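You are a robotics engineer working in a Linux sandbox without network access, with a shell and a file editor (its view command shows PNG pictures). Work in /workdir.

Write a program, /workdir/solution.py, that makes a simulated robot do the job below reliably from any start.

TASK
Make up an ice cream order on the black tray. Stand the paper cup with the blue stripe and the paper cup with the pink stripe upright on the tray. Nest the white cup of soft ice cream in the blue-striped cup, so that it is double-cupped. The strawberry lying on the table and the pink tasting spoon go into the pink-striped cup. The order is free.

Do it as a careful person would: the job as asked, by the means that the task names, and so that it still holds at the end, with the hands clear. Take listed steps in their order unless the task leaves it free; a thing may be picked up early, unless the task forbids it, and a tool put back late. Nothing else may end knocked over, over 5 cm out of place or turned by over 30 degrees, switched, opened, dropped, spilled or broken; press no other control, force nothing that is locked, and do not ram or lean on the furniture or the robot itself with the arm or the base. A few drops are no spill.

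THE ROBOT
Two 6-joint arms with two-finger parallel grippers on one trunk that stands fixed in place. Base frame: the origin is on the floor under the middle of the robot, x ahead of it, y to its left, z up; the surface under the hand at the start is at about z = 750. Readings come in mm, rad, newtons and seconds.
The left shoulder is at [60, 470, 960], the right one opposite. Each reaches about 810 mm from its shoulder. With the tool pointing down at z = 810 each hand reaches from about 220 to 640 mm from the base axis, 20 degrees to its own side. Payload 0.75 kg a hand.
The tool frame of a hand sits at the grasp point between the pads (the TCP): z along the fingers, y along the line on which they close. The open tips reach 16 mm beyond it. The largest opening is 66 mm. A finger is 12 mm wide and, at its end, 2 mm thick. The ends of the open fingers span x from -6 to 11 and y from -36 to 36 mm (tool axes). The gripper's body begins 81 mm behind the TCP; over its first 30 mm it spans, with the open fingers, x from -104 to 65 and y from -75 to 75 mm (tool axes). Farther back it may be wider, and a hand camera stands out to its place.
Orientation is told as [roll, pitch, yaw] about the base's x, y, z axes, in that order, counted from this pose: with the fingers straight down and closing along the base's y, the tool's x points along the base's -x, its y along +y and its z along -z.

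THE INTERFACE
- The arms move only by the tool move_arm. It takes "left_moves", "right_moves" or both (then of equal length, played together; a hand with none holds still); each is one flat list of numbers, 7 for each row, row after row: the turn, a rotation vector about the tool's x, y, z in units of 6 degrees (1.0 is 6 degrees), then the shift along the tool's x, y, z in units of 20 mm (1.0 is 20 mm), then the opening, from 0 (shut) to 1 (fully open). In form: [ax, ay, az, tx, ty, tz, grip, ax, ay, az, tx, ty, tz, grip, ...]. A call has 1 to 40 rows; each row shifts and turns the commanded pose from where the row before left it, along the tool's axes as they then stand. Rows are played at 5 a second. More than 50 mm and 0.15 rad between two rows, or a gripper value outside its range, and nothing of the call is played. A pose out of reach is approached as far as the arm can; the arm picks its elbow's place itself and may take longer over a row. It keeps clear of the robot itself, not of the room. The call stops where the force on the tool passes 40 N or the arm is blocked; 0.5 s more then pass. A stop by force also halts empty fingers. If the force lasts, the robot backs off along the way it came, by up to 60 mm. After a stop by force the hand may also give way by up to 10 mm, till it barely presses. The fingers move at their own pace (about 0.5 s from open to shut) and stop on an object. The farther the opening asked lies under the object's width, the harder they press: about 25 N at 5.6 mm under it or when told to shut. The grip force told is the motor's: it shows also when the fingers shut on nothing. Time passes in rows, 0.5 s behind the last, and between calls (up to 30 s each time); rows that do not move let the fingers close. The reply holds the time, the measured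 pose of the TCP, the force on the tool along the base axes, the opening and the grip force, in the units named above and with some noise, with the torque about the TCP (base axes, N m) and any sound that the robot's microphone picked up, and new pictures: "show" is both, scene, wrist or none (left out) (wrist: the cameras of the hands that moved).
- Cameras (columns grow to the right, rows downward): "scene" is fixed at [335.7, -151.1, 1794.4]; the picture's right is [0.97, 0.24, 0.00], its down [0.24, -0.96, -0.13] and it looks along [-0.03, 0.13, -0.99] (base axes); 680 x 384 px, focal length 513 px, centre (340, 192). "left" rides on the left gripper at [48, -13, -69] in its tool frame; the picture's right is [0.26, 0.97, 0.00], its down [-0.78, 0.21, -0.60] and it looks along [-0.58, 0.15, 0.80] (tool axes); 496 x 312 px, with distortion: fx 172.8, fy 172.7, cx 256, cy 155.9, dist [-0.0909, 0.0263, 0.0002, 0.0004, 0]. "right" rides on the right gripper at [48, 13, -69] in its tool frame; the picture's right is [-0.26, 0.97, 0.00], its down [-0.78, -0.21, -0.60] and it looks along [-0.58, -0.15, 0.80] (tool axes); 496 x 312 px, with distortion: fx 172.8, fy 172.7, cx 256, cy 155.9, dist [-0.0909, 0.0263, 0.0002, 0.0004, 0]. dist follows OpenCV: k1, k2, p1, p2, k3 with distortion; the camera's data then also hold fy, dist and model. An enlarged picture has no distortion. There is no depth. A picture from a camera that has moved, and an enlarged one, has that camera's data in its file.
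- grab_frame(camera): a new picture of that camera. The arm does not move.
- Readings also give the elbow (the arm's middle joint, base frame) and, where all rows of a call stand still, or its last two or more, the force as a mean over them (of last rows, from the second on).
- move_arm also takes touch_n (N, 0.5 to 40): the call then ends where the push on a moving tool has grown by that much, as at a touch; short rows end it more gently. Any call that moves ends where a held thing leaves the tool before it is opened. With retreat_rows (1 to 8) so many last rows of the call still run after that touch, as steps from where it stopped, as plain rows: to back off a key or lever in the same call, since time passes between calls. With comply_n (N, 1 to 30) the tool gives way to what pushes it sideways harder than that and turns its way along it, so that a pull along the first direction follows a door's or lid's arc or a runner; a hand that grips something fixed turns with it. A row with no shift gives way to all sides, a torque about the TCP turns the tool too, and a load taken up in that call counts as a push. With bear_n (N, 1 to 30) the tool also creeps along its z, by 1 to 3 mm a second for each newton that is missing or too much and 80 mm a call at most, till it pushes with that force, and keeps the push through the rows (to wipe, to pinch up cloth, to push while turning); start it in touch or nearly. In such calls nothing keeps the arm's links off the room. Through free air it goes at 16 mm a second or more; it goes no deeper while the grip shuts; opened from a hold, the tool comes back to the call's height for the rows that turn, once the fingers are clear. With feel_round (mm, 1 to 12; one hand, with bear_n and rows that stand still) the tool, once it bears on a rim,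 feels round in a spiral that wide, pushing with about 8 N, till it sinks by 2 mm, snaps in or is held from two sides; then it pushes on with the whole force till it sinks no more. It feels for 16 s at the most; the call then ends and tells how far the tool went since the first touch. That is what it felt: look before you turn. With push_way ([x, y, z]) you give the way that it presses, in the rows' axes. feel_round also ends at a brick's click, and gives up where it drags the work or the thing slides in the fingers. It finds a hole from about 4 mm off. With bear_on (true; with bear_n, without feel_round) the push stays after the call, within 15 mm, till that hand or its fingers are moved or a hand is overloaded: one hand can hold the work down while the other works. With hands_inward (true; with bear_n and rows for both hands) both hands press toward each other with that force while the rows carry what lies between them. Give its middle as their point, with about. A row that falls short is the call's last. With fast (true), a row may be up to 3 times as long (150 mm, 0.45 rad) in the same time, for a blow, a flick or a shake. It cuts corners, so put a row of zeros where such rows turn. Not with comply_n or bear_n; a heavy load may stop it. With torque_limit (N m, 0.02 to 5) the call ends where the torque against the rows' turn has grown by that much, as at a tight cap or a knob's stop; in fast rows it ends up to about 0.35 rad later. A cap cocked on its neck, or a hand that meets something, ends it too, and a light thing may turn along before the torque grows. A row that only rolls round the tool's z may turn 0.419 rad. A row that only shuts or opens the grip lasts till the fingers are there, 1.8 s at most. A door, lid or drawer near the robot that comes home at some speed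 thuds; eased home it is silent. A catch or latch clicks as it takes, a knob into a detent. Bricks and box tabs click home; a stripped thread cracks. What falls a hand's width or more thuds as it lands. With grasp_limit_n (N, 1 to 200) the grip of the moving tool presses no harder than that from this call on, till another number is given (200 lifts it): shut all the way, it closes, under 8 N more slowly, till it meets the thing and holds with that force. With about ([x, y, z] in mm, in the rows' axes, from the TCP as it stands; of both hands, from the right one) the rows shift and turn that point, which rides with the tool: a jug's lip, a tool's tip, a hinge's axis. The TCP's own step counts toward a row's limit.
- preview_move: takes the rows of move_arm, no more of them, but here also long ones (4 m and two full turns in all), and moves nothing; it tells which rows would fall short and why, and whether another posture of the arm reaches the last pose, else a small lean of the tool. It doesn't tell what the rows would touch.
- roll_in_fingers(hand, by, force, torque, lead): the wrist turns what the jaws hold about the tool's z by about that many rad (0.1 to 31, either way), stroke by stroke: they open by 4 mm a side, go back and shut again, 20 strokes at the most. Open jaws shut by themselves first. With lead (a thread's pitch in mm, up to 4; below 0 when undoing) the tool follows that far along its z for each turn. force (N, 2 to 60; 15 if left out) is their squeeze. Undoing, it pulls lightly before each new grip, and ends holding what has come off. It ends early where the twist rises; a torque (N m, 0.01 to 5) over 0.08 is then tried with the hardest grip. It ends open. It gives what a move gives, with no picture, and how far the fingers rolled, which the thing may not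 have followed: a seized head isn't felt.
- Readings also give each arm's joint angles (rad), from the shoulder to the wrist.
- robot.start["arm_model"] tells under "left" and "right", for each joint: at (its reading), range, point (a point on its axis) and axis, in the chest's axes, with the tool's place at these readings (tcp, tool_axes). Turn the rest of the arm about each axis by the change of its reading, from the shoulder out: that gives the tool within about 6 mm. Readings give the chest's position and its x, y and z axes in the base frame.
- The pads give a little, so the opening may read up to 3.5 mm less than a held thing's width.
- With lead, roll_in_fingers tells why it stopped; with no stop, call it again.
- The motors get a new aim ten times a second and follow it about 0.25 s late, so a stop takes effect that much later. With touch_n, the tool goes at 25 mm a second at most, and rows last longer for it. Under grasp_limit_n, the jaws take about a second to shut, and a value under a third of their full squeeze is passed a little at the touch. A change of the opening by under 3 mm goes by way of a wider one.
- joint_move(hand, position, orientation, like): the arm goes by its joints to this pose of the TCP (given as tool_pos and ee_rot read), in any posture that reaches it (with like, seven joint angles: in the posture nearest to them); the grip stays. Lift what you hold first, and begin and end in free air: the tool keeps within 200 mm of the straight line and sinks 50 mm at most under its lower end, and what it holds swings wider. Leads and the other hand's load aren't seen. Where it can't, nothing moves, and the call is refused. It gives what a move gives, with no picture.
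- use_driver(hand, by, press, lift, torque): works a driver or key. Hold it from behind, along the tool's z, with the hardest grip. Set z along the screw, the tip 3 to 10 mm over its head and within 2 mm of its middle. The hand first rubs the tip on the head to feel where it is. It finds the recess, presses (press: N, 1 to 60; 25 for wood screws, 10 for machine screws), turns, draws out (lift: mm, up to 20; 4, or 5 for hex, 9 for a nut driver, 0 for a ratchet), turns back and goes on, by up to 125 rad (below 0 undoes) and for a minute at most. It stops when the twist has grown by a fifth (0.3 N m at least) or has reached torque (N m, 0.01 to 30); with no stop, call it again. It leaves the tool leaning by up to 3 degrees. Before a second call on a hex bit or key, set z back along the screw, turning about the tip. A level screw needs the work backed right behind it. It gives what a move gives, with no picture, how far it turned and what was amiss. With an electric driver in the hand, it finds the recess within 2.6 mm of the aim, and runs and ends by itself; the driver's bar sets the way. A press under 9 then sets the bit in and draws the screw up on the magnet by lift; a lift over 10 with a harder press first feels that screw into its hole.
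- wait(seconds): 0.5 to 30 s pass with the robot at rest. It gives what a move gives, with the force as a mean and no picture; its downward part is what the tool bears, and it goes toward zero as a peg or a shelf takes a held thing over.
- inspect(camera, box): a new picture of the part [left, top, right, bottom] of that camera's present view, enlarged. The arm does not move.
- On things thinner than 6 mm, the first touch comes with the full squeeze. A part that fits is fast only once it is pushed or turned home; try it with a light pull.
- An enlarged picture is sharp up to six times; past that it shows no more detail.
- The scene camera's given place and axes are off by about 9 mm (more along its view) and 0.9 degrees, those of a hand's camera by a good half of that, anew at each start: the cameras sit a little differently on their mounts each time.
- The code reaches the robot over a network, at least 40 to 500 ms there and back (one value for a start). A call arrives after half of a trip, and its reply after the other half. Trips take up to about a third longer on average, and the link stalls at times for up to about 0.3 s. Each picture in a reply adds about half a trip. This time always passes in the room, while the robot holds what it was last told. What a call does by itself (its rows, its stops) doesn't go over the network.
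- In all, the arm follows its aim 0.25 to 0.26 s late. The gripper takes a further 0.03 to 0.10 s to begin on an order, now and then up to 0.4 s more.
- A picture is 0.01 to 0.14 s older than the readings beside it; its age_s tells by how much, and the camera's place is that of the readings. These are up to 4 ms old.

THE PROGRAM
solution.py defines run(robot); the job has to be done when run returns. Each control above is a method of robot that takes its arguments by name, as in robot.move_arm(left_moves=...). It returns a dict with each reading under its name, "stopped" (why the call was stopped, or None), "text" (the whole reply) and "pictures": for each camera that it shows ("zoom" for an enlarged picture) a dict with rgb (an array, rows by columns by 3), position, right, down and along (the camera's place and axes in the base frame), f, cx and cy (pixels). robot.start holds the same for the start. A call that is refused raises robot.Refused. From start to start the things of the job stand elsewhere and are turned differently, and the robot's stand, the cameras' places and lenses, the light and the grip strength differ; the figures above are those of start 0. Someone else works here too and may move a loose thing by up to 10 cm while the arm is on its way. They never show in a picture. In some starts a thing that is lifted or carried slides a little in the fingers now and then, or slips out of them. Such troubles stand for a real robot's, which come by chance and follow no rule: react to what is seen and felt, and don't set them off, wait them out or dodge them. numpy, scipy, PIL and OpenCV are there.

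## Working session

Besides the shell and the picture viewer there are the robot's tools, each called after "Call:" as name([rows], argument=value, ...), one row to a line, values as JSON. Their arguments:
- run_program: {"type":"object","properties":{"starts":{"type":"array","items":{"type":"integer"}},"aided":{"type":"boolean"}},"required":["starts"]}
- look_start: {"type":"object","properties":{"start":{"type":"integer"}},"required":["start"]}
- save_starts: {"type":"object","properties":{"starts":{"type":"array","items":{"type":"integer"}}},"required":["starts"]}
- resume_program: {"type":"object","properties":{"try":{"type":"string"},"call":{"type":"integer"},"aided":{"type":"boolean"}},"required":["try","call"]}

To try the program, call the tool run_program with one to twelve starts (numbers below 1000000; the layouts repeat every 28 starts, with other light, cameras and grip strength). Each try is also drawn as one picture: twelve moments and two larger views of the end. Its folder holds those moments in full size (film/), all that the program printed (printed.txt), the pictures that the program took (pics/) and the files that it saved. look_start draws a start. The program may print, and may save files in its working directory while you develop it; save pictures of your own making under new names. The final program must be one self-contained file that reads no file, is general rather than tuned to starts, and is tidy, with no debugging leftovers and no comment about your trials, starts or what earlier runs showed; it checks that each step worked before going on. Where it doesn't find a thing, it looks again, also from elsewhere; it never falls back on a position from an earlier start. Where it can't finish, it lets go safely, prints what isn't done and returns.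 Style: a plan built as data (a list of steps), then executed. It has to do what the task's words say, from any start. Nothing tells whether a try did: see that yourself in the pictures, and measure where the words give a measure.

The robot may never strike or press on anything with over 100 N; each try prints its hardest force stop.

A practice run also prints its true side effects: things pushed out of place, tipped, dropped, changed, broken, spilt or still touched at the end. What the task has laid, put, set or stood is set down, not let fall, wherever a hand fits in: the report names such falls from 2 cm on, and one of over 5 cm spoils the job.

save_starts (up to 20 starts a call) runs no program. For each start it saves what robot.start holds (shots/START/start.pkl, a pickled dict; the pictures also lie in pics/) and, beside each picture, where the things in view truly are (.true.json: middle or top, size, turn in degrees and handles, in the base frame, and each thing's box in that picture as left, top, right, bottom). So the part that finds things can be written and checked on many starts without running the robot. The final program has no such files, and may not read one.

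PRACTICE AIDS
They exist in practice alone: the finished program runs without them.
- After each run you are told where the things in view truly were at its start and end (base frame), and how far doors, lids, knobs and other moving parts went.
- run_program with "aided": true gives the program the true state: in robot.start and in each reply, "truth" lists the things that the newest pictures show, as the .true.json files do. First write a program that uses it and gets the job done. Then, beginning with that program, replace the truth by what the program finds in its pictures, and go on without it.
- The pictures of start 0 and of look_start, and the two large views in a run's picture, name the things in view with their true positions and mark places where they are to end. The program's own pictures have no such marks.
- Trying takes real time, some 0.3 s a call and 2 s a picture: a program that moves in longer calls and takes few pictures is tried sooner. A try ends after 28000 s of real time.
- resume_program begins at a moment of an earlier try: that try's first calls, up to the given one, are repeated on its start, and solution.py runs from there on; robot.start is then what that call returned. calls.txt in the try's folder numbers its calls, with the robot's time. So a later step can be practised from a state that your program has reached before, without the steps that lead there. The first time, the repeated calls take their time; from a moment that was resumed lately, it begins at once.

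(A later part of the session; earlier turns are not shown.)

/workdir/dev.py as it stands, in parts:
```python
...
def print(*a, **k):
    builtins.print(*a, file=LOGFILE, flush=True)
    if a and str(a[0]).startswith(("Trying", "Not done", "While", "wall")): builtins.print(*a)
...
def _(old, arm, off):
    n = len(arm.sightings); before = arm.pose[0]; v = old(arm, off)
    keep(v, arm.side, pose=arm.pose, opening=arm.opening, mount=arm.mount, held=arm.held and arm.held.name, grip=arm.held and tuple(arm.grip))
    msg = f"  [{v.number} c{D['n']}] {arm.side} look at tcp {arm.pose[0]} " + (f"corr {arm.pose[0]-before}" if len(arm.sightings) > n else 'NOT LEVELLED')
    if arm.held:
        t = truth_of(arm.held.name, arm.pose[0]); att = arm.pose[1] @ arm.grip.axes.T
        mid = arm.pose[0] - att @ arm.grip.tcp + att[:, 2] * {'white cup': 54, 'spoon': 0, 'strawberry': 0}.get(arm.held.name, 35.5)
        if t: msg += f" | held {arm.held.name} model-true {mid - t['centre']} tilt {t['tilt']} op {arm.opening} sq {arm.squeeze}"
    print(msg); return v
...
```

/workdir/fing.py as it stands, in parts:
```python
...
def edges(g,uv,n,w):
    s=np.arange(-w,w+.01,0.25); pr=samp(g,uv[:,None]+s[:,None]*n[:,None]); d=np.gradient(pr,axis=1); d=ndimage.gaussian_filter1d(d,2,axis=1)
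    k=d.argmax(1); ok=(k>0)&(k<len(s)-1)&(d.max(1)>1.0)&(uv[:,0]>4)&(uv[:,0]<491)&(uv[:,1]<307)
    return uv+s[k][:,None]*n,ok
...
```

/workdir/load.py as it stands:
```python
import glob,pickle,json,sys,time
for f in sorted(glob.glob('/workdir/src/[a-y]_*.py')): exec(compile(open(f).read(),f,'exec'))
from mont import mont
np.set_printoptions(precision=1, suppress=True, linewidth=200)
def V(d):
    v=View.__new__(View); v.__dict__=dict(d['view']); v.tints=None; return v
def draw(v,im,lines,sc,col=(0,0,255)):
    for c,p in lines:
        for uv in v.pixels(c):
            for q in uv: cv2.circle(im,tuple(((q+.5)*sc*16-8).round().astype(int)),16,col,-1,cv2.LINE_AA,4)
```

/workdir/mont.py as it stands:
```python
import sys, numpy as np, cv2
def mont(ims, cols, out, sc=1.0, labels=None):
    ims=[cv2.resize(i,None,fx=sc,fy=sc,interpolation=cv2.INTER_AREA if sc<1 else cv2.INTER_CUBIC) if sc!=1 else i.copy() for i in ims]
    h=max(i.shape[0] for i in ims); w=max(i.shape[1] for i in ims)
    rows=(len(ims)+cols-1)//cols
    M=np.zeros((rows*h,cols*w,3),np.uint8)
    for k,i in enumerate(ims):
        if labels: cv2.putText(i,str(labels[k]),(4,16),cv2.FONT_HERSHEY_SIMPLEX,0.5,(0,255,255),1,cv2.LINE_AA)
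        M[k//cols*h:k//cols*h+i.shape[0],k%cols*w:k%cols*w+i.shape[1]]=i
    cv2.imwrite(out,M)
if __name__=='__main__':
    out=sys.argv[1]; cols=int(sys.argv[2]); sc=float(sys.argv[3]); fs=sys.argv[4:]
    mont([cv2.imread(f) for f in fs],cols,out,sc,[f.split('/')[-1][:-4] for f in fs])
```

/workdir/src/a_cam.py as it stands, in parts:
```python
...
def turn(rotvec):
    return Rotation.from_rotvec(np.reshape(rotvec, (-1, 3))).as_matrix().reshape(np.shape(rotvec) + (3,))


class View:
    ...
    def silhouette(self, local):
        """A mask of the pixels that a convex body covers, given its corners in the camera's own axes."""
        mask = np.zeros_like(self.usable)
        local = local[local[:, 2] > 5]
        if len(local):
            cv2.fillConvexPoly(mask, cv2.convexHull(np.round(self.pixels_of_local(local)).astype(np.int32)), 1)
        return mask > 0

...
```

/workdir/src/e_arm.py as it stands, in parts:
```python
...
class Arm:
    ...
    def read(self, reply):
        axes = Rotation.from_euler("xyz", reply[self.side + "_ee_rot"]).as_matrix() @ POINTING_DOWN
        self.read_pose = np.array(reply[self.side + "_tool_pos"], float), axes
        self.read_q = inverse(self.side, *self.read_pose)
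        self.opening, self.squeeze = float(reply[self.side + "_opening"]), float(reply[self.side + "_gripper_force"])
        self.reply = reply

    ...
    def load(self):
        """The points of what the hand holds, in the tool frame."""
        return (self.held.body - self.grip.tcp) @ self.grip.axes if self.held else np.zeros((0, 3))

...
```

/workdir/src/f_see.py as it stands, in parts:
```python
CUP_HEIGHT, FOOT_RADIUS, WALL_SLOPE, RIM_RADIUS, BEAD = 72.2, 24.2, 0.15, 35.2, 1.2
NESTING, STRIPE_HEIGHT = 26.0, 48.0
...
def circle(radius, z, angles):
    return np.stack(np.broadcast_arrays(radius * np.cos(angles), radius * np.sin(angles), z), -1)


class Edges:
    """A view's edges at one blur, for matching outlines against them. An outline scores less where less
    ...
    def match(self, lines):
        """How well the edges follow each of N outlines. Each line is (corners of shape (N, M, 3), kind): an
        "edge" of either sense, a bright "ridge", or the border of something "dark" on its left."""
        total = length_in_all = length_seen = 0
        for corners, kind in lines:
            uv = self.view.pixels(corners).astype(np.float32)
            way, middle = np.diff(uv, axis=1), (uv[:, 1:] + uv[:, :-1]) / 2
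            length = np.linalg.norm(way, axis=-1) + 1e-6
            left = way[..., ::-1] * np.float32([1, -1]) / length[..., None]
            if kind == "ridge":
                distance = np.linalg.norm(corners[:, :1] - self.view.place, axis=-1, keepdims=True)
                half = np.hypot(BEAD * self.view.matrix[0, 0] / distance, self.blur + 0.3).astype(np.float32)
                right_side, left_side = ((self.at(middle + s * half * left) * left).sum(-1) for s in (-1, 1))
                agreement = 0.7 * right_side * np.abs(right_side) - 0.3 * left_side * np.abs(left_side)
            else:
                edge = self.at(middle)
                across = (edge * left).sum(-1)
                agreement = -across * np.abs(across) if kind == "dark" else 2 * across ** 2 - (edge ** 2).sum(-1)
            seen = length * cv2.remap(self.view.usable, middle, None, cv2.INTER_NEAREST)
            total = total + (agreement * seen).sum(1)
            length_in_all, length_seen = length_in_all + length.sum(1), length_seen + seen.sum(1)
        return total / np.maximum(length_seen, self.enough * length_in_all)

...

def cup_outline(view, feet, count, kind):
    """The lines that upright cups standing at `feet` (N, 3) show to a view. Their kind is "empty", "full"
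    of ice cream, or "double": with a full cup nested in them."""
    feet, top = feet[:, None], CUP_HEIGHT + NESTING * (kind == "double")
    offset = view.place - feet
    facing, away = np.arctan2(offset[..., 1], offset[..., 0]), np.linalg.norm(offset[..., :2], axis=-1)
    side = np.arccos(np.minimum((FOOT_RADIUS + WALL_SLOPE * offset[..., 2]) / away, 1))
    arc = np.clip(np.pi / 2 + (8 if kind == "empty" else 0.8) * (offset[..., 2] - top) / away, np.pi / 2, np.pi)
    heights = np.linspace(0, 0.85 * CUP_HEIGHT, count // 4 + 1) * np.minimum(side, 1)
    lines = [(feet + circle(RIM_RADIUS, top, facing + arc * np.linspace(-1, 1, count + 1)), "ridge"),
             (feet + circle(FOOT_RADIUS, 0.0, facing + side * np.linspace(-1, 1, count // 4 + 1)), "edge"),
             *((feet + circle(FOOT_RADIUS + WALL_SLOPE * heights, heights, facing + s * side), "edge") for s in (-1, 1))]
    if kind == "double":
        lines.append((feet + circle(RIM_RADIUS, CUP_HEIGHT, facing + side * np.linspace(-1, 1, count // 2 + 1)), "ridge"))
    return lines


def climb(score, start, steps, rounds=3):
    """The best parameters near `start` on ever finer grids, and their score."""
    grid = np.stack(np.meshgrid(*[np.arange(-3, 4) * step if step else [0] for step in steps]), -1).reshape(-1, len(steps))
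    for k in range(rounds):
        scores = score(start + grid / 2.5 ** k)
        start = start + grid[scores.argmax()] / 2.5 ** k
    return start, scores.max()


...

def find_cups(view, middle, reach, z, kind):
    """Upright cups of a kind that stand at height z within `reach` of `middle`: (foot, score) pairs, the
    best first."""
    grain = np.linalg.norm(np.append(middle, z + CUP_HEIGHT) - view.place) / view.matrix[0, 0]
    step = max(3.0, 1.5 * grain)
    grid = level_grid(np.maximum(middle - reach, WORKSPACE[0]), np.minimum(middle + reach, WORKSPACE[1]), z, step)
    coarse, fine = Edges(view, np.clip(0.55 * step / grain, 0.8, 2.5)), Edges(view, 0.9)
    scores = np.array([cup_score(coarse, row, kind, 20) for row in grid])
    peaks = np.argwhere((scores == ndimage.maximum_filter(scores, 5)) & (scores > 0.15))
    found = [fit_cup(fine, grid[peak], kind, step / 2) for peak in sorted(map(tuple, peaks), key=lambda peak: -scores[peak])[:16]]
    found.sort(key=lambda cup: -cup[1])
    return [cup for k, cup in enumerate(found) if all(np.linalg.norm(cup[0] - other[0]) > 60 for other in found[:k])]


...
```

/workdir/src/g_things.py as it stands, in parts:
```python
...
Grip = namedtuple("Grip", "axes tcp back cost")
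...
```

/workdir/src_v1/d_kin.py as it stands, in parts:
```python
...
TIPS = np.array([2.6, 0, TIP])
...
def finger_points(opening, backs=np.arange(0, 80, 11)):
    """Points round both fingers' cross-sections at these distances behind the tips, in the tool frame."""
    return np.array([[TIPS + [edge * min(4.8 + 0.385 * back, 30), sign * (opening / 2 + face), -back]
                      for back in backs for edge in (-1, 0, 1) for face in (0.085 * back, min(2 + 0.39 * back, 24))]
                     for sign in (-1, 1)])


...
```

```bash
cd /workdir && for r in runs/020*; do echo "== $r"; cat $r/log.txt $r/printed.txt 2>/dev/null | grep "holds spoon\|holds strawberry\|holds pink\|holds blue" | sed 's/.*\[\([0-9]* c[0-9]*\)\]/\1/; s/refit.*turn 0//; s/tcp \[[^]]*\]//; s/holds //; s/model-true//; s/  */ /g' | awk '{printf "%s |", $0} NR%2==0{print ""}' | cut -c1-190; echo; done; cat mock.py
```

```text
== runs/020_start142
8 c30 spoon: True op 8.1 sq 18.8 [ 2.2 -13.6 1.4] tilt 1 vs 0 |14 c40 spoon: True op 8.1 sq 19.2 [ 5.4 -11.5 6.6] tilt 66 vs 67 |
20 c65 strawberry: True op 31.0 sq 5.2 [-2.5 -9.5 0.3] tilt 1 vs 0 |24 c71 strawberry: True op 31.0 sq 5.0 [ 3.5 -6.2 5.3] tilt 38 vs 36 |
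28 c91 pink cup: True op 57.0 sq 0.4 [ 0.8 -15.4 0.3] tilt 1 vs 0 |31 c96 pink cup: True op 57.0 sq 1.4 [ 2.1 -13.7 -4.1] tilt 1 vs 0 |
35 c113 blue cup: True op 56.9 sq 1.2 [ 0.2 -12.6 -0.6] tilt 0 vs 1 |38 c117 blue cup: True op 56.9 sq 1.2 [ 1.9 -13.4 0.2] tilt 0 vs 0 |

== runs/020_start143
10 c34 spoon: True op 8.2 sq 17.2 [-1. 1.1 1.4] tilt 1 vs 0 |16 c44 spoon: True op 8.2 sq 18.3 [-2.4 6. 5.4] tilt 66 vs 67 |
20 c63 strawberry: True op 31.9 sq 4.3 [ 0.5 5.6 -0.7] tilt 1 vs 0 |24 c69 strawberry: True op 31.9 sq 4.1 [-1.5 7.9 -2.5] tilt 44 vs 45 |
28 c93 pink cup: True op 56.9 sq 8.5 [-2. 6.5 -2.4] tilt 2 vs 0 |34 c105 pink cup: False op 58.0 sq 3.3 [ 3.4 -5.5 12.2] tilt 23 vs 0 |
53 c164 blue cup: True op 56.8 sq 1.8 [ 0.3 5.6 -0.2] tilt 1 vs 0 |56 c169 blue cup: True op 56.8 sq 2.3 [-0.7 3.7 -0.4] tilt 1 vs 0 |

== runs/020_start144
7 c29 spoon: True op 7.7 sq 16.5 [ -1. -16.7 3.5] tilt 8 vs 1 |13 c41 spoon: True op 7.7 sq 15.9 [ 3.1 -5. -4.5] tilt 57 vs 58 |
19 c64 strawberry: True op 31.5 sq 4.2 [-7.2 -3.3 -0.7] tilt 1 vs 0 |23 c70 strawberry: True op 31.5 sq 3.9 [ 0.9 -3.2 3.2] tilt 36 vs 36 |
27 c89 pink cup: True op 57.0 sq 1.4 [-2.7 -8.4 0.2] tilt 0 vs 0 |30 c93 pink cup: True op 57.0 sq 1.2 [-2.4 -9. 0.1] tilt 0 vs 0 |
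34 c117 blue cup: False op 57.7 sq 7.8 [-0.7 -4.4 32. ] tilt 2 vs 0 |35 c118 blue cup: False op 57.7 sq 7.8 [-0.7 -3.4 32. ] tilt 2 vs 0 |
44 c149 blue cup: True op 58.6 sq 2.7 [-3.9 -4.7 -0.8] tilt 1 vs 1 |47 c153 blue cup: True op 58.2 sq 1.4 [-4. -5.5 -0.9] tilt 0 vs 0 |

== runs/020_start146
8 c28 spoon: True op 7.9 sq 16.0 [ 6.3 -8.6 2.1] tilt 12 vs 0 |12 c34 spoon: True op 7.9 sq 16.6 [ 4.8 -6.5 -1.4] tilt 67 vs 67 |
16 c54 strawberry: True op 31.7 sq 4.4 [10.3 -8.1 -0.7] tilt 3 vs 1 |20 c60 strawberry: True op 31.7 sq 4.4 [ 5.6 -9.7 -4. ] tilt 36 vs 36 |
24 c78 pink cup: True op 56.8 sq 1.8 [ 5.3 -4.2 -0.7] tilt 1 vs 1 |25 c80 pink cup: True op 56.8 sq 2.2 [ 4.9 -3.6 -0.6] tilt 0 vs 0 |
28 c84 pink cup: True op 56.8 sq 1.8 [ 5.9 -3. -0.9] tilt 0 vs 0 |32 c107 blue cup: True op 56.2 sq 2.0 [ 7.5 -4.6 0.8] tilt 1 vs 0 |
35 c111 blue cup: True op 56.2 sq 1.2 [ 8.8 -6.2 0.8] tilt 1 vs 0 |

== runs/020_start147
8 c29 spoon: True op 7.8 sq 16.1 [ 3.1 -7.4 4.2] tilt 0 vs 0 |14 c39 spoon: True op 7.8 sq 16.1 [-2.2 -2.7 -6.4] tilt 66 vs 67 |
18 c64 strawberry: True op 31.9 sq 3.8 [1.6 6.3 1.9] tilt 2 vs 0 |22 c70 strawberry: True op 31.9 sq 4.1 [3.7 4.4 3.5] tilt 32 vs 31 |
26 c97 pink cup: True op 58.8 sq 2.4 [ 0.7 0.2 -0.6] tilt 0 vs 0 |28 c100 pink cup: True op 58.8 sq 1.7 [0.7 0.6 0.3] tilt 0 vs 0 |
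32 c132 pink cup: False op 57.9 sq 0.0 [-0.5 -0.1 32.4] tilt 0 vs 0 |33 c133 pink cup: False op 57.9 sq 0.0 [-0.5 -0.1 32.4] tilt 0 vs 0 |
43 c167 pink cup: True op 56.3 sq 1.8 [0.8 5.9 0.4] tilt 1 vs 0 |46 c173 pink cup: True op 56.3 sq 1.6 [-0.4 3.2 -1.7] tilt 1 vs 0 |
50 c201 blue cup: False op 59.1 sq 3.8 [ 1.3 7.7 26.3] tilt 1 vs 0 |51 c202 blue cup: False op 59.1 sq 3.8 [ 1.3 7.7 26.3] tilt 1 vs 0 |
65 c254 blue cup: True op 59.8 sq 0.7 [ 0.3 9.1 -1.2] tilt 1 vs 1 |68 c259 blue cup: True op 59.8 sq 0.1 [ 4. 7.9 -0.6] tilt 2 vs 0 |

== runs/020_start148
8 c30 spoon: False op 0.0 sq 14.5 [ 6.6 -26.1 37. ] tilt 0 vs 0 |9 c31 spoon: False op 0.0 sq 14.5 [ 6.6 -26.1 37. ] tilt 0 vs 0 |
18 c61 spoon: True op 7.7 sq 14.2 [ 6.4 -14. 3.1] tilt 1 vs 0 |22 c67 spoon: True op 7.7 sq 14.0 [ 4.8 -6.2 -2.5] tilt 67 vs 67 |
26 c89 strawberry: True op 30.9 sq 5.6 [ 0.9 -13.4 -2.5] tilt 1 vs 1 |30 c95 strawberry: True op 30.9 sq 5.2 [ -1.1 -11.6 -2.4] tilt 20 vs 20 |
34 c114 pink cup: True op 57.5 sq 4.7 [ 2.7 -10.9 -0.9] tilt 0 vs 0 |35 c116 pink cup: True op 58.7 sq 0.4 [ 2.4 -11.1 0.1] tilt 1 vs 0 |
38 c120 pink cup: True op 59.6 sq 1.9 [ 3. -11. 1.5] tilt 1 vs 1 |42 c137 blue cup: True op 57.0 sq 1.9 [ 0.8 -5.5 -0.5] tilt 0 vs 1 |
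45 c141 blue cup: True op 57.0 sq 1.6 [ 1.8 -5.9 0.1] tilt 0 vs 0 |

== runs/020_start149
8 c29 pink cup: True op 57.0 sq 2.0 [ 6.9 -2. 0.4] tilt 0 vs 0 |10 c32 pink cup: True op 57.0 sq 1.8 [ 7.9 -1.4 0.2] tilt 0 vs 0 |
14 c54 spoon: True op 7.9 sq 19.6 [ 8.8 -5.5 0.8] tilt 1 vs 0 |20 c65 spoon: True op 7.9 sq 19.3 [ 9.3 0.8 -1.6] tilt 57 vs 58 |
24 c83 strawberry: True op 30.2 sq 4.2 [ 1.6 -7. -3.2] tilt 3 vs 0 |28 c89 strawberry: True op 30.2 sq 4.5 [ 3.9 -8.6 1.8] tilt 26 vs 29 |
52 c181 blue cup: True op 57.2 sq 1.5 [7.6 4.4 0.2] tilt 0 vs 0 |55 c185 blue cup: True op 57.1 sq 2.0 [ 6.5 3.1 -0.3] tilt 1 vs 0 |

== runs/020_start150
8 c31 spoon: True op 8.0 sq 19.1 [-1.3 1.5 1.9] tilt 1 vs 0 |12 c37 spoon: True op 8.0 sq 19.0 [-2.4 4.8 -0.8] tilt 57 vs 58 |
16 c57 strawberry: True op 32.0 sq 4.6 [-1.1 -0.3 0.2] tilt 1 vs 0 |20 c63 strawberry: True op 32.0 sq 4.0 [-7.2 -1.8 -0.8] tilt 12 vs 12 |
42 c156 blue cup: True op 56.2 sq 2.0 [-4.1 -3.3 -1. ] tilt 1 vs 0 |45 c160 blue cup: True op 56.2 sq 1.8 [-2.9 -4.6 -0.5] tilt 1 vs 0 |
73 c250 pink cup: True op 56.9 sq 2.5 [-4.6 3.4 0. ] tilt 0 vs 0 |75 c254 pink cup: True op 56.9 sq 2.1 [-5.1 3.4 -0.5] tilt 1 vs 1 |
78 c262 pink cup: True op 56.9 sq 2.1 [-4.1 1.2 0.9] tilt 0 vs 0 |

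== runs/020_start151
11 c36 spoon: True op 8.2 sq 17.3 [ 1.5 -15.9 2.3] tilt 1 vs 0 |17 c46 spoon: True op 8.2 sq 17.2 [ 1.9 -13.8 3.7] tilt 66 vs 66 |
21 c69 strawberry: True op 31.6 sq 4.7 [ 7.1 -13.6 1.6] tilt 0 vs 0 |25 c75 strawberry: True op 31.6 sq 5.2 [ 1.9 -9.3 -2.6] tilt 42 vs 42 |
29 c92 pink cup: True op 57.1 sq 1.3 [ 1.4 -15.7 -0.5] tilt 0 vs 1 |32 c97 pink cup: True op 57.1 sq 1.0 [ 0.8 -14.5 -2.2] tilt 1 vs 0 |
36 c115 blue cup: True op 56.2 sq 0.7 [ 1.6 -4.7 0.7] tilt 0 vs 1 |39 c119 blue cup: True op 56.6 sq 1.8 [ 0.7 -3. 1.2] tilt 0 vs 0 |

== runs/020_start152
7 c27 spoon: True op 8.1 sq 15.2 [ -1.6 -10.6 1.9] tilt 1 vs 1 |13 c37 spoon: True op 8.1 sq 15.2 [ -4.2 -12.2 6.1] tilt 67 vs 68 |
23 c73 strawberry: True op 31.4 sq 4.8 [ -4.8 -14.4 -2.4] tilt 0 vs 1 |27 c79 strawberry: True op 31.4 sq 4.7 [ -6.2 -11.7 -3.1] tilt 25 vs 26 |
31 c104 pink cup: True op 57.0 sq 1.1 [-4.6 -9.3 -0.8] tilt 0 vs 0 |34 c110 pink cup: False op 56.4 sq 0.1 [ 35.8 -115.8 31. ] tilt 0 vs 0 |
35 c111 pink cup: False op 56.4 sq 0.1 [ 35.8 -115.8 31. ] tilt 0 vs 0 |44 c142 pink cup: True op 57.0 sq 1.9 [ -4.7 -11.1 -0.2] tilt 0 vs 0 |
47 c147 pink cup: True op 57.0 sq 1.6 [ -5.3 -10.6 -1.5] tilt 0 vs 0 |48 c151 pink cup: True op 57.1 sq 1.4 [ -5.1 -11.3 -1.3] tilt 0 vs 1 |
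52 c184 blue cup: False op 62.7 sq 0.1 [-6. -8.7 33.7] tilt 1 vs 0 |53 c185 blue cup: False op 62.7 sq 0.1 [ -7. -10.7 32.7] tilt 4 vs 0 |
62 c219 blue cup: True op 56.0 sq 0.7 [-7.1 -7. 0.8] tilt 0 vs 0 |65 c224 blue cup: True op 56.0 sq 1.4 [-4.3 -4.8 3.8] tilt 1 vs 0 |

== runs/020_start153
8 c29 spoon: True op 7.9 sq 15.0 [-7.3 -7.8 2.1] tilt 1 vs 0 |14 c39 spoon: True op 8.0 sq 14.7 [-5.1 -4.2 0.7] tilt 67 vs 67 |
18 c58 strawberry: True op 31.4 sq 5.9 [-14.5 -1. -1.3] tilt 0 vs 1 |22 c65 strawberry: True op 31.4 sq 5.9 [-13.1 -6.9 -0.4] tilt 0 vs 0 |
26 c82 pink cup: True op 57.1 sq 4.9 [-7.7 -5.8 -0.4] tilt 0 vs 0 |31 c90 pink cup: True op 60.2 sq 5.2 [ 2.4 -19.9 11.2] tilt 34 vs 0 |
32 c92 pink cup: True op 57.1 sq 2.6 [ 8.9 -10.3 11.6] tilt 31 vs 1 |42 c132 pink cup: True op 56.5 sq 1.1 [-7.9 -0.9 0.5] tilt 1 vs 0 |
44 c136 pink cup: True op 56.2 sq 1.0 [-6.7 -0.4 1.1] tilt 1 vs 0 |48 c164 pink cup: True op 56.3 sq 0.7 [-8.3 2.6 0.2] tilt 0 vs 0 |
51 c169 pink cup: True op 56.3 sq 1.1 [-7.3 1.8 1.8] tilt 1 vs 0 |55 c200 blue cup: True op 56.2 sq 1.4 [-8.5 1.9 0. ] tilt 1 vs 1 |
58 c206 blue cup: True op 56.2 sq 1.3 [-9. -1.3 -1.3] tilt 1 vs 0 |

== runs/020_start154
8 c28 spoon: True op 7.9 sq 18.8 [1.9 2.2 3.8] tilt 1 vs 0 |14 c38 spoon: True op 7.9 sq 18.9 [1.4 2.5 2.4] tilt 58 vs 58 |
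20 c61 strawberry: True op 31.2 sq 5.4 [-3.4 1.7 0.7] tilt 0 vs 0 |24 c67 strawberry: True op 31.2 sq 5.7 [-1.3 0.4 3.5] tilt 31 vs 31 |
28 c97 pink cup: True op 56.6 sq 2.4 [ 4.6 4.1 -0.1] tilt 0 vs 0 |29 c99 pink cup: True op 56.6 sq 1.9 [4.1 3.4 0. ] tilt 0 vs 0 |
32 c104 pink cup: True op 56.6 sq 2.2 [ 4.8 4.5 -0.6] tilt 0 vs 0 |36 c124 blue cup: True op 57.0 sq 1.4 [ 3.7 -1.8 -0.3] tilt 1 vs 1 |
37 c126 blue cup: True op 56.7 sq 0.7 [ 4. -2.5 -0.6] tilt 1 vs 1 |40 c130 blue cup: True op 56.7 sq 1.7 [ 3. -2.1 -1. ] tilt 1 vs 1 |

from load import *
NAMES={'blue striped paper cup':'blue cup','pink striped paper cup':'pink cup','small white ice cream cup':'white cup','strawberry':'strawberry','serving tray':'tray'}
def layout(i):
    T=[]
    for c in ('scene','left','right'):
        T+=json.load(open(f'shots/{i}/pics/000_{c}.true.json'))['things']
    return T
def true_world(T):
    w=World()
    for t in T:
        c=np.array(t['centre'],float); yaw=np.radians(t['yaw'])
        if t['name']=='serving tray': w['tray'].place=np.append(c[:2],TRAY_FLOOR); w['tray'].yaw=yaw+np.pi/2
    for t in T:
        c=np.array(t['centre'],float); yaw=np.radians(t['yaw']); n=NAMES.get(t['name'])
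        if n in ('blue cup','pink cup','white cup'): w[n].stand_at(c,w)
        elif n=='strawberry': w[n].place,w[n].yaw,w[n].holder=np.append(c[:2],765),yaw,w['table']
        elif t['name']=='tasting spoon' and c[1]<300: w['spoon'].place,w['spoon'].yaw,w['spoon'].holder=np.append(c[:2],753),yaw,w['table']
    return w
class Rb:
    def __init__(s,i): s.start=pickle.load(open(f'shots/{i}/start.pkl','rb'))
if __name__=='__main__':
    for i in map(int,sys.argv[1:]) if sys.argv[1:] else range(28):
        w=true_world(layout(i)); r=Rb(i); arms={s:Arm(r,s) for s in SIGN}
        t=time.time(); plan=build_plan(w,arms,jobs_left(w)); t=time.time()-t
        out=[]
        for st in plan:
            c=best_pick(w,arms[st.side],st); out.append(f"{st.side[0]}:{st.thing[:5]}>{st.target[:4]}{st.spot[:2].astype(int).tolist() if st.target in ('tray','table') else ''} {c.cost:.1f}"); w=cheapest(w,arms,[st])[2]
        print(i,f'{t:.1f}s',[m.name for m in w.missing()],jobs_left(w),' | '.join(out),flush=True)
```

```bash
cd /workdir && rm -rf src_v2 && cp -r src src_v2 && python3 - <<'E'
import re
p='src/f_see.py'; s=open(p).read()
old=s[s.index('def cup_outline'):s.index('def climb')]
new='''def cup_outline(view, feet, count, kind, attitudes=np.eye(3)):
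    """The lines that cups with their feet at `feet` (N, 3) show to a view. Their kind is "empty", "full" of
    ice cream, or "double": with a full cup nested in them."""
    feet, top = feet[:, None], CUP_HEIGHT + NESTING * (kind == "double")
    offset = (view.place - feet) @ attitudes
    facing, away = np.arctan2(offset[..., 1], offset[..., 0]), np.linalg.norm(offset[..., :2], axis=-1)
    side = np.arccos(np.clip((FOOT_RADIUS + WALL_SLOPE * offset[..., 2]) / away, -1, 1))
    arc = np.clip(np.pi / 2 + (8 if kind == "empty" else 0.8) * (offset[..., 2] - top) / away, np.pi / 2, np.pi)
    heights = np.linspace(0, 0.85 * CUP_HEIGHT, count // 4 + 1) * np.minimum(side, 1)
    lines = [(circle(RIM_RADIUS, top, facing + arc * np.linspace(-1, 1, count + 1)), "ridge"),
             (circle(FOOT_RADIUS, 0.0, facing + side * np.linspace(-1, 1, count // 4 + 1)), "edge"),
             *((circle(FOOT_RADIUS + WALL_SLOPE * heights, heights, facing + s * side), "edge") for s in (-1, 1))]
    if kind == "double":
        lines.append((circle(RIM_RADIUS, CUP_HEIGHT, facing + side * np.linspace(-1, 1, count // 2 + 1)), "ridge"))
    return [(feet + corners @ np.swapaxes(attitudes, -1, -2), sort) for corners, sort in lines]


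'''
s=s.replace(old,new)
s=s.replace('''def find_cups(''','''def fit_held_cup(view, foot, attitude, pivot, kind):
    """Foot, attitude and score of a cup that may have slid and swung in the fingers, whose tips are at `pivot`
    in its own frame and close along its y."""
    def posed(x):
        attitudes = attitude @ turn(np.insert(x[:, 3:], 2, 0, 1))
        return foot + (pivot + x[:, :3]) @ attitude.T - attitudes @ pivot, attitudes

    def match(edges):
        def score(x):
            feet, attitudes = posed(x)
            return edges.match(cup_outline(view, feet, 40, kind, attitudes)) - ((x / [50, 12, 50, 0.6, 1.6]) ** 2).sum(1)
        return score

    x, _ = climb(match(Edges(view, 3.0, 0.5)), np.zeros(5), [4, 0, 4, 0.05, 0.12], 2)
    x, score = climb(match(Edges(view, 1.2, 0.5)), x, [0.9, 0.9, 0.9, 0.015, 0.02], 2)
    feet, attitudes = posed(x[None])
    return feet[0], attitudes[0], score


def find_cups(''')
open(p,'w').write(s)
E
cat > hf.py <<'E'
from load import *
def fingers_only(v,d):
    hidden=np.zeros_like(v.usable)
    for body in finger_points(d['opening']): hidden|=v.silhouette((body-d['mount'][0])@d['mount'][1])
    v.usable=1-cv2.dilate(hidden,np.ones((7,7),np.uint8))
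ims=[];names=[]
for run in sorted(glob.glob('runs/'+sys.argv[1]+'*')):
    D=pickle.load(open(run+'/views.pkl','rb')); g0=None; prev=None
    for d in D:
        if not (d.get('held') and sys.argv[2] in d['held']): g0=None; continue
        if 'snap' not in d['name'] and len(sys.argv)<4: continue
        v=V(d); fingers_only(v,d); g=Grip(*d['grip']); tcp,axes=d['pose']; v.place,v.axes=tcp+axes@d['mount'][0],axes@d['mount'][1]
        att=axes@g.axes.T; foot=tcp-att@g.tcp; t0=time.time(); white='white' in d['held']
        f,a,s=fit_held_cup(v,foot,att,g.tcp+g.axes@TIPS,'full' if white else 'empty')
        T=[t for t in d['truth'] if d['held'].split()[0] in t['name'] and 'cup' in t['name']]
        h=54 if white else 35.5; tips=(tcp+axes@TIPS-f)@a
        print(run[-3:],d['name'][:9],f'{s:.2f}','foot d',(f-foot)@att,'rot',np.degrees(Rotation.from_matrix(att.T@a).as_rotvec()[:2]),'tips',tips,'tilt %.0f'%np.degrees(np.arccos(a[2,2])),*([T[0]['tilt'],'err0',foot+h*att[:,2]-T[0]['centre'],'err',f+h*a[:,2]-T[0]['centre']] if T else []))
        im=cv2.cvtColor(v.rgb,cv2.COLOR_RGB2BGR); draw(v,im,cup_outline(v,f[None],40,'full' if white else 'empty',a[None]),1); ims.append(im); names.append(run[-3:]+' '+d['name'])
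mont(ims[:24],4,'t.png',0.8,names)
E
python3 hf.py 020 white
```

```text
142 42 c136 r 0.46 foot d [-10.1  -3.1  -4.6] rot [-2.6 11. ] tips [ 2.6  0.6 55.2] tilt 11 2 err0 [  0.7 -14.4   7.2] err [  1.1 -13.9   1.6]
142 43 c137 r 0.47 foot d [-12.1  -2.6  -4.8] rot [-2.1 15.4] tips [ 0.3  0.6 56. ] tilt 16 2 err0 [  1.7 -14.4   7.2] err [  0.8 -12.3   0.5]
143 60 c184 r 0.82 foot d [3.7 0.7 0.7] rot [ 1.2 -1.1] tips [ 0.2  0.3 48.3] tilt 1 1 err0 [-1.   5.8  0.8] err [-2.4  8.1  1.4]
143 64 c190 r 0.68 foot d [2.9 0.7 0.4] rot [1.2 0. ] tips [ 0.1  0.4 48.7] tilt 1 0 err0 [-2.5  5.1  0.1] err [-2.1  8.1  0.4]
144 51 c173 r 0.87 foot d [0.2 0.3 0.3] rot [ 0.7 -0. ] tips [ 2.8  0.4 48.7] tilt 1 0 err0 [-2.9 -4.4 -0.7] err [-2.7 -4.  -0.4]
144 55 c179 r 0.80 foot d [ 0.1 -0.7  0.4] rot [-0.8  0.9] tips [ 2.1  0.  48.6] tilt 1 0 err0 [-2.4 -5.4 -0.1] err [-2.5 -4.4  0.3]
146 39 c131 r 0.53 foot d [-7.9 -2.9  3.3] rot [-2.1 11.7] tips [ 1.4  1.1 47. ] tilt 12 0 err0 [ 6.1 -5.7 -0.1] err [ 4.8 -2.8  2.1]
146 43 c137 r 0.64 foot d [0.8 1.2 0.7] rot [2.5 0.9] tips [ 1.5  0.9 48.3] tilt 3 0 err0 [ 4.8 -4.9  0.4] err [ 6.2 -3.5  1. ]
147 72 c277 r 0.54 foot d [-1.3 -1.9 -0. ] rot [-1.1  1.4] tips [ 3.1  0.9 49.1] tilt 2 0 err0 [3.  1.7 0.5] err [3.7 2.2 0.4]
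147 76 c285 r 0.64 foot d [ 3.2 -0.1 -0.8] rot [0.3 2.1] tips [-1.9  0.4 49.7] tilt 2 0 err0 [2.  1.9 2.7] err [4.9 6.1 1.9]
148 49 c156 r 0.76 foot d [ 1.5  0.4 -0.8] rot [0.5 1.8] tips [-0.1  0.  49.8] tilt 2 0 err0 [ 2.8 -6.7  0.9] err [ 0.4 -4.6  0.1]
148 53 c164 r 0.76 foot d [ 1.5  0.2 -0.1] rot [0.2 1.1] tips [ 0.5  0.  49.1] tilt 2 1 err0 [ 2.2 -5.9  0.8] err [ 3.5 -3.6  0.7]
149 59 c202 r 0.59 foot d [-4.4  0.2  4. ] rot [0.5 4.6] tips [ 3.8  0.2 45.5] tilt 5 0 err0 [7.8 4.2 0.6] err [8.  4.3 4.4]
149 63 c210 r 0.71 foot d [ 2.5 -0.2 -0.8] rot [-0.9  2.1] tips [-1.3 -0.6 49.8] tilt 3 1 err0 [5.8 2.9 0.5] err [ 6.7  7.2 -0.3]
150 49 c178 r 0.64 foot d [1.1 0.3 0.6] rot [ 1.  -1.6] tips [ 3.3  0.5 48.4] tilt 2 0 err0 [-4.3 -3.2  0.8] err [-3.6 -3.2  1.4]
150 53 c186 r 0.79 foot d [ 0.8  0.4 -1.1] rot [0.9 2.1] tips [ 0.4  0.4 50.2] tilt 2 0 err0 [-5.2 -3.6  0.7] err [-3.5 -1.5 -0.4]
151 43 c138 r 0.56 foot d [2.5 0.4 2.2] rot [ 2.5 -3.2] tips [ 3.2  1.7 46.7] tilt 4 0 err0 [ 3.3 -2.7 -0.1] err [ 5.2 -1.8  2. ]
151 48 c148 r 0.71 foot d [ 2.4 -0.1  1. ] rot [0.5 0.5] tips [ 0.2  0.5 48. ] tilt 1 0 err0 [ 0.2 -4.6 -0.2] err [ 1.7 -2.1  0.7]
152 69 c239 r 0.73 foot d [ 1.1 -0.4 -0.5] rot [0.2 0.7] tips [ 1.3  0.5 49.5] tilt 1 0 err0 [-5.2 -7.2 -0.2] err [-5.6 -5.5 -0.7]
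152 75 c253 r 0.59 foot d [-4.9  0.7 11.7] rot [0.9 6.4] tips [ 3.7 -0.2 37.9] tilt 7 8 err0 [-4.9 -8.  -9. ] err [-4.8 -6.8  2.4]
153 62 c225 r 0.66 foot d [-0.6 -0.6  3.4] rot [-0.1 -5. ] tips [ 7.6  0.5 45.1] tilt 5 0 err0 [-7.8  0.9 -0.1] err [-4.  -2.8  3.1]
153 66 c233 r 0.65 foot d [0.9 0.1 0.8] rot [ 1.2 -0.5] tips [ 2.5  0.9 48.2] tilt 2 0 err0 [-7.9  0.1 -0.8] err [-6.8 -0.1 -0.1]
154 44 c147 r 0.65 foot d [ 2.4 -0.3 -0.5] rot [-0.3  0.7] tips [ 0.  -0.  49.5] tilt 1 0 err0 [ 4.1 -2.  -0. ] err [ 1.8 -0.1 -0.6]
154 48 c155 r 0.75 foot d [ 2.4 -0.9  0. ] rot [-1.7  0.5] tips [ 0.2 -0.5 49. ] tilt 2 0 err0 [ 2.9 -1.9  2.2] err [3.3 1.  2.3]
```

View /workdir/t.png

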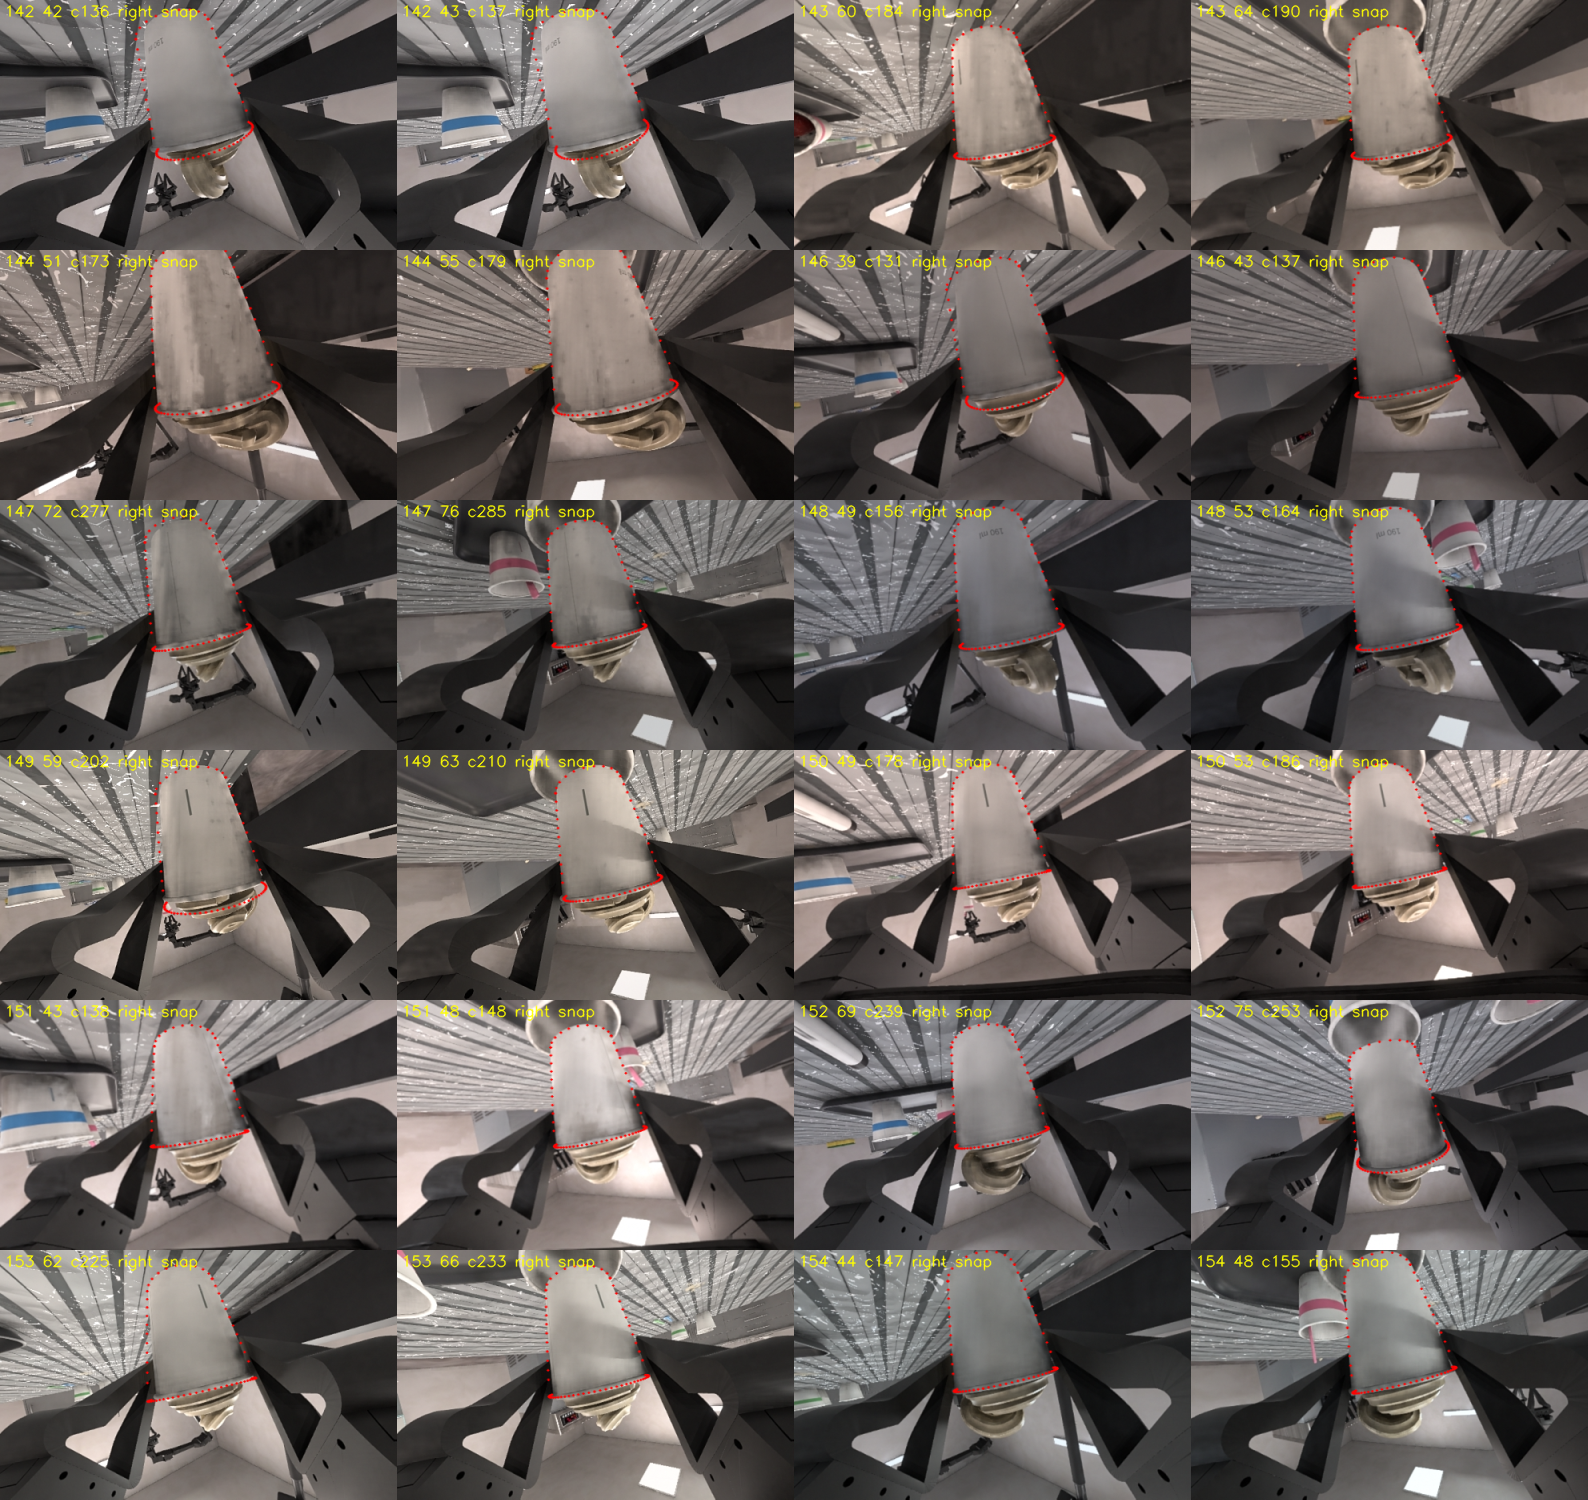

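```bash
cd /workdir && python3 - <<'E'
p='src/f_see.py'; s=open(p).read()
old=s[s.index('def fit_held_cup'):s.index('def find_cups(')]
new='''def fit_held_cup(view, foot, attitude, pivot, kind):
    """Foot, attitude and score of a cup that may have slid and swung in the fingers, whose tips are at `pivot`
    in its own frame and close along its y."""
    def posed(x):
        attitudes = attitude @ turn(np.insert(x[:, 3:], 2, 0, 1))
        return foot + (pivot + x[:, :3]) @ attitude.T - attitudes @ pivot, attitudes

    def match(edges):
        def score(x):
            feet, attitudes = posed(x)
            lines, middles = cup_outline(view, feet, 40, kind, attitudes), (feet + 40 * attitudes[..., 2])[:, None]
            inside = [(middles + (1 - 0.05 * edges.blur) * (corners - middles), "plain") for corners, _ in lines[1:]]
            return edges.match(lines) + 0.6 * edges.match(inside) - ((x / [50, 12, 50, 0.5, 1.2]) ** 2).sum(1)
        return score

    coarse, fine = match(Edges(view, 2.5, 0.5)), match(Edges(view, 1.2, 0.5))
    starts = [np.zeros(5), *(climb(coarse, np.zeros(5), [3, 0, 3, roll, pitch], 2)[0] for roll, pitch in ((0, 0), (0.04, 0.1)))]
    x, score = max((climb(fine, start, [0.8, 0.8, 0.8, 0.015, 0.02], 2) for start in starts), key=lambda fit: fit[1])
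    feet, attitudes = posed(x[None])
    return feet[0], attitudes[0], score


'''
s=s.replace(old,new)
s=s.replace('''                agreement = -across * np.abs(across) if kind == "dark" else 2 * across ** 2 - (edge ** 2).sum(-1)
''','''                agreement = -across * np.abs(across) if kind == "dark" else 2 * (kind == "edge") * across ** 2 - (edge ** 2).sum(-1)
''')
s=s.replace('''        "edge" of either sense, a bright "ridge", or the border of something "dark" on its left."""''','''        "edge" of either sense, a bright "ridge", the border of something "dark" on its left, or "plain" paper."""''')
open(p,'w').write(s)
E
time python3 hf.py 020 white | cut -c1-150
```

```text
142 42 c136 r 0.42 foot d [-2.8 -1.1 -7.2] rot [0.  3.2] tips [ 2.6  1.1 56.4] tilt 3 2 err0 [  0.7 -14.4   7.2] err [  1.4 -13.6  -0. ]
142 43 c137 r 0.42 foot d [-3.4 -1.  -8.2] rot [0.2 6.4] tips [-0.1  1.1 57.6] tilt 7 2 err0 [  1.7 -14.4   7.2] err [  0.9 -11.7  -1.3]
143 60 c184 r 0.54 foot d [3.5 0.6 0.5] rot [ 1.4 -0.2] tips [-0.3  0.6 48.5] tilt 2 1 err0 [-1.   5.8  0.8] err [-2.5  8.8  1.3]
143 64 c190 r 0.52 foot d [ 3.8 -0.   1. ] rot [-0.4 -0.9] tips [-0.1 -0.3 48. ] tilt 1 0 err0 [-2.5  5.1  0.1] err [-2.9  8.1  1.1]
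144 51 c173 r 0.68 foot d [-0.4 -0.1  0.3] rot [0.1 0.2] tips [ 3.2  0.2 48.7] tilt 0 0 err0 [-2.9 -4.4 -0.7] err [-2.7 -4.4 -0.4]
144 55 c179 r 0.55 foot d [ 0.6 -0.8  0.7] rot [-1.3 -0.2] tips [ 2.6 -0.3 48.3] tilt 1 0 err0 [-2.4 -5.4 -0.1] err [-2.9 -4.9  0.6]
146 39 c131 r 0.51 foot d [ 1.2 -0.   1.3] rot [ 0.5 -0.2] tips [ 2.   0.5 47.7] tilt 1 0 err0 [ 6.1 -5.7 -0.1] err [ 5.9 -4.6  1.2]
146 43 c137 r 0.49 foot d [0.9 0.6 1.3] rot [ 2.6 -0.7] tips [ 2.7  1.5 47.7] tilt 3 0 err0 [ 4.8 -4.9  0.4] err [ 6.7 -5.   1.6]
147 72 c277 r 0.31 foot d [2.5 0.4 1.5] rot [ 1.4 -3.9] tips [ 3.7  0.8 47.3] tilt 4 0 err0 [3.  1.7 0.5] err [4.3 1.2 1.8]
147 76 c285 r 0.50 foot d [ 3.2 -0.3 -0.1] rot [-0.3  0.2] tips [-0.4 -0.  49.1] tilt 0 0 err0 [2.  1.9 2.7] err [3.7 4.9 2.6]
148 49 c156 r 0.65 foot d [1.6 0.3 0. ] rot [ 0.3 -0. ] tips [ 1.4  0.  49. ] tilt 0 0 err0 [ 2.8 -6.7  0.9] err [ 1.6 -5.6  0.9]
148 53 c164 r 0.67 foot d [ 1.5  0.2 -0. ] rot [0.3 0.7] tips [ 0.9  0.  49.1] tilt 1 1 err0 [ 2.2 -5.9  0.8] err [ 3.2 -4.1  0.8]
149 59 c202 r 0.49 foot d [ 2.9  0.1 -0.7] rot [0.2 1.1] tips [-0.9  0.  49.7] tilt 2 0 err0 [7.8 4.2 0.6] err [ 5.8  7.6 -0.2]
149 63 c210 r 0.60 foot d [ 2.3  0.  -0.6] rot [-0.5  2.1] tips [-1.1 -0.5 49.6] tilt 3 1 err0 [5.8 2.9 0.5] err [ 6.7  7.  -0.1]
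150 49 c178 r 0.49 foot d [ 1.4 -0.3 -1.4] rot [0.  2.3] tips [-0.5  0.3 50.5] tilt 3 0 err0 [-4.3 -3.2  0.8] err [-5.8  0.1 -0.7]
150 53 c186 r 0.64 foot d [ 0.5  0.4 -1. ] rot [0.9 1.6] tips [ 1.   0.3 50.1] tilt 2 0 err0 [-5.2 -3.6  0.7] err [-3.9 -2.  -0.3]
151 43 c138 r 0.46 foot d [ 2.3 -0.7  0.5] rot [-0.9  0.9] tips [-0.   0.  48.5] tilt 1 0 err0 [ 3.3 -2.7 -0.1] err [ 1.2 -0.3  0.4]
151 48 c148 r 0.56 foot d [ 2.6 -0.3  1.6] rot [ 0.2 -1.1] tips [ 1.4  0.5 47.4] tilt 1 0 err0 [ 0.2 -4.6 -0.2] err [ 1.2 -3.3  1.3]
152 69 c239 r 0.61 foot d [ 1.3 -0.3 -0.7] rot [-0.2  1.1] tips [ 0.7  0.2 49.8] tilt 1 0 err0 [-5.2 -7.2 -0.2] err [-6.2 -5.1 -1. ]
152 75 c253 r 0.48 foot d [-4.1  0.4 11.9] rot [0.5 4.6] tips [ 4.1 -0.1 37.6] tilt 5 8 err0 [-4.9 -8.  -9. ] err [-4.8 -7.7  2.7]
153 62 c225 r 0.53 foot d [-0.1 -0.9 -0.3] rot [-0.7  4.4] tips [-0.7  0.3 49.4] tilt 5 0 err0 [-7.8  0.9 -0.1] err [-10.2   4.2  -0.6]
153 66 c233 r 0.53 foot d [ 0.8 -0.1  0.1] rot [1.5 1.1] tips [ 1.2  1.4 48.9] tilt 2 0 err0 [-7.9  0.1 -0.8] err [-5.6  0.9 -0.8]
154 44 c147 r 0.50 foot d [ 2.2 -0.3 -1. ] rot [-0.3  2.1] tips [-1. -0. 50.] tilt 2 0 err0 [ 4.1 -2.  -0. ] err [ 0.9  0.6 -1.1]
154 48 c155 r 0.61 foot d [ 2.4 -0.7  0.2] rot [-1.4  0.2] tips [ 0.4 -0.5 48.8] tilt 1 0 err0 [ 2.9 -1.9  2.2] err [3.3 0.7 2.4]
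real	1m51.934s
user	1m43.170s
sys	0m9.437s
```

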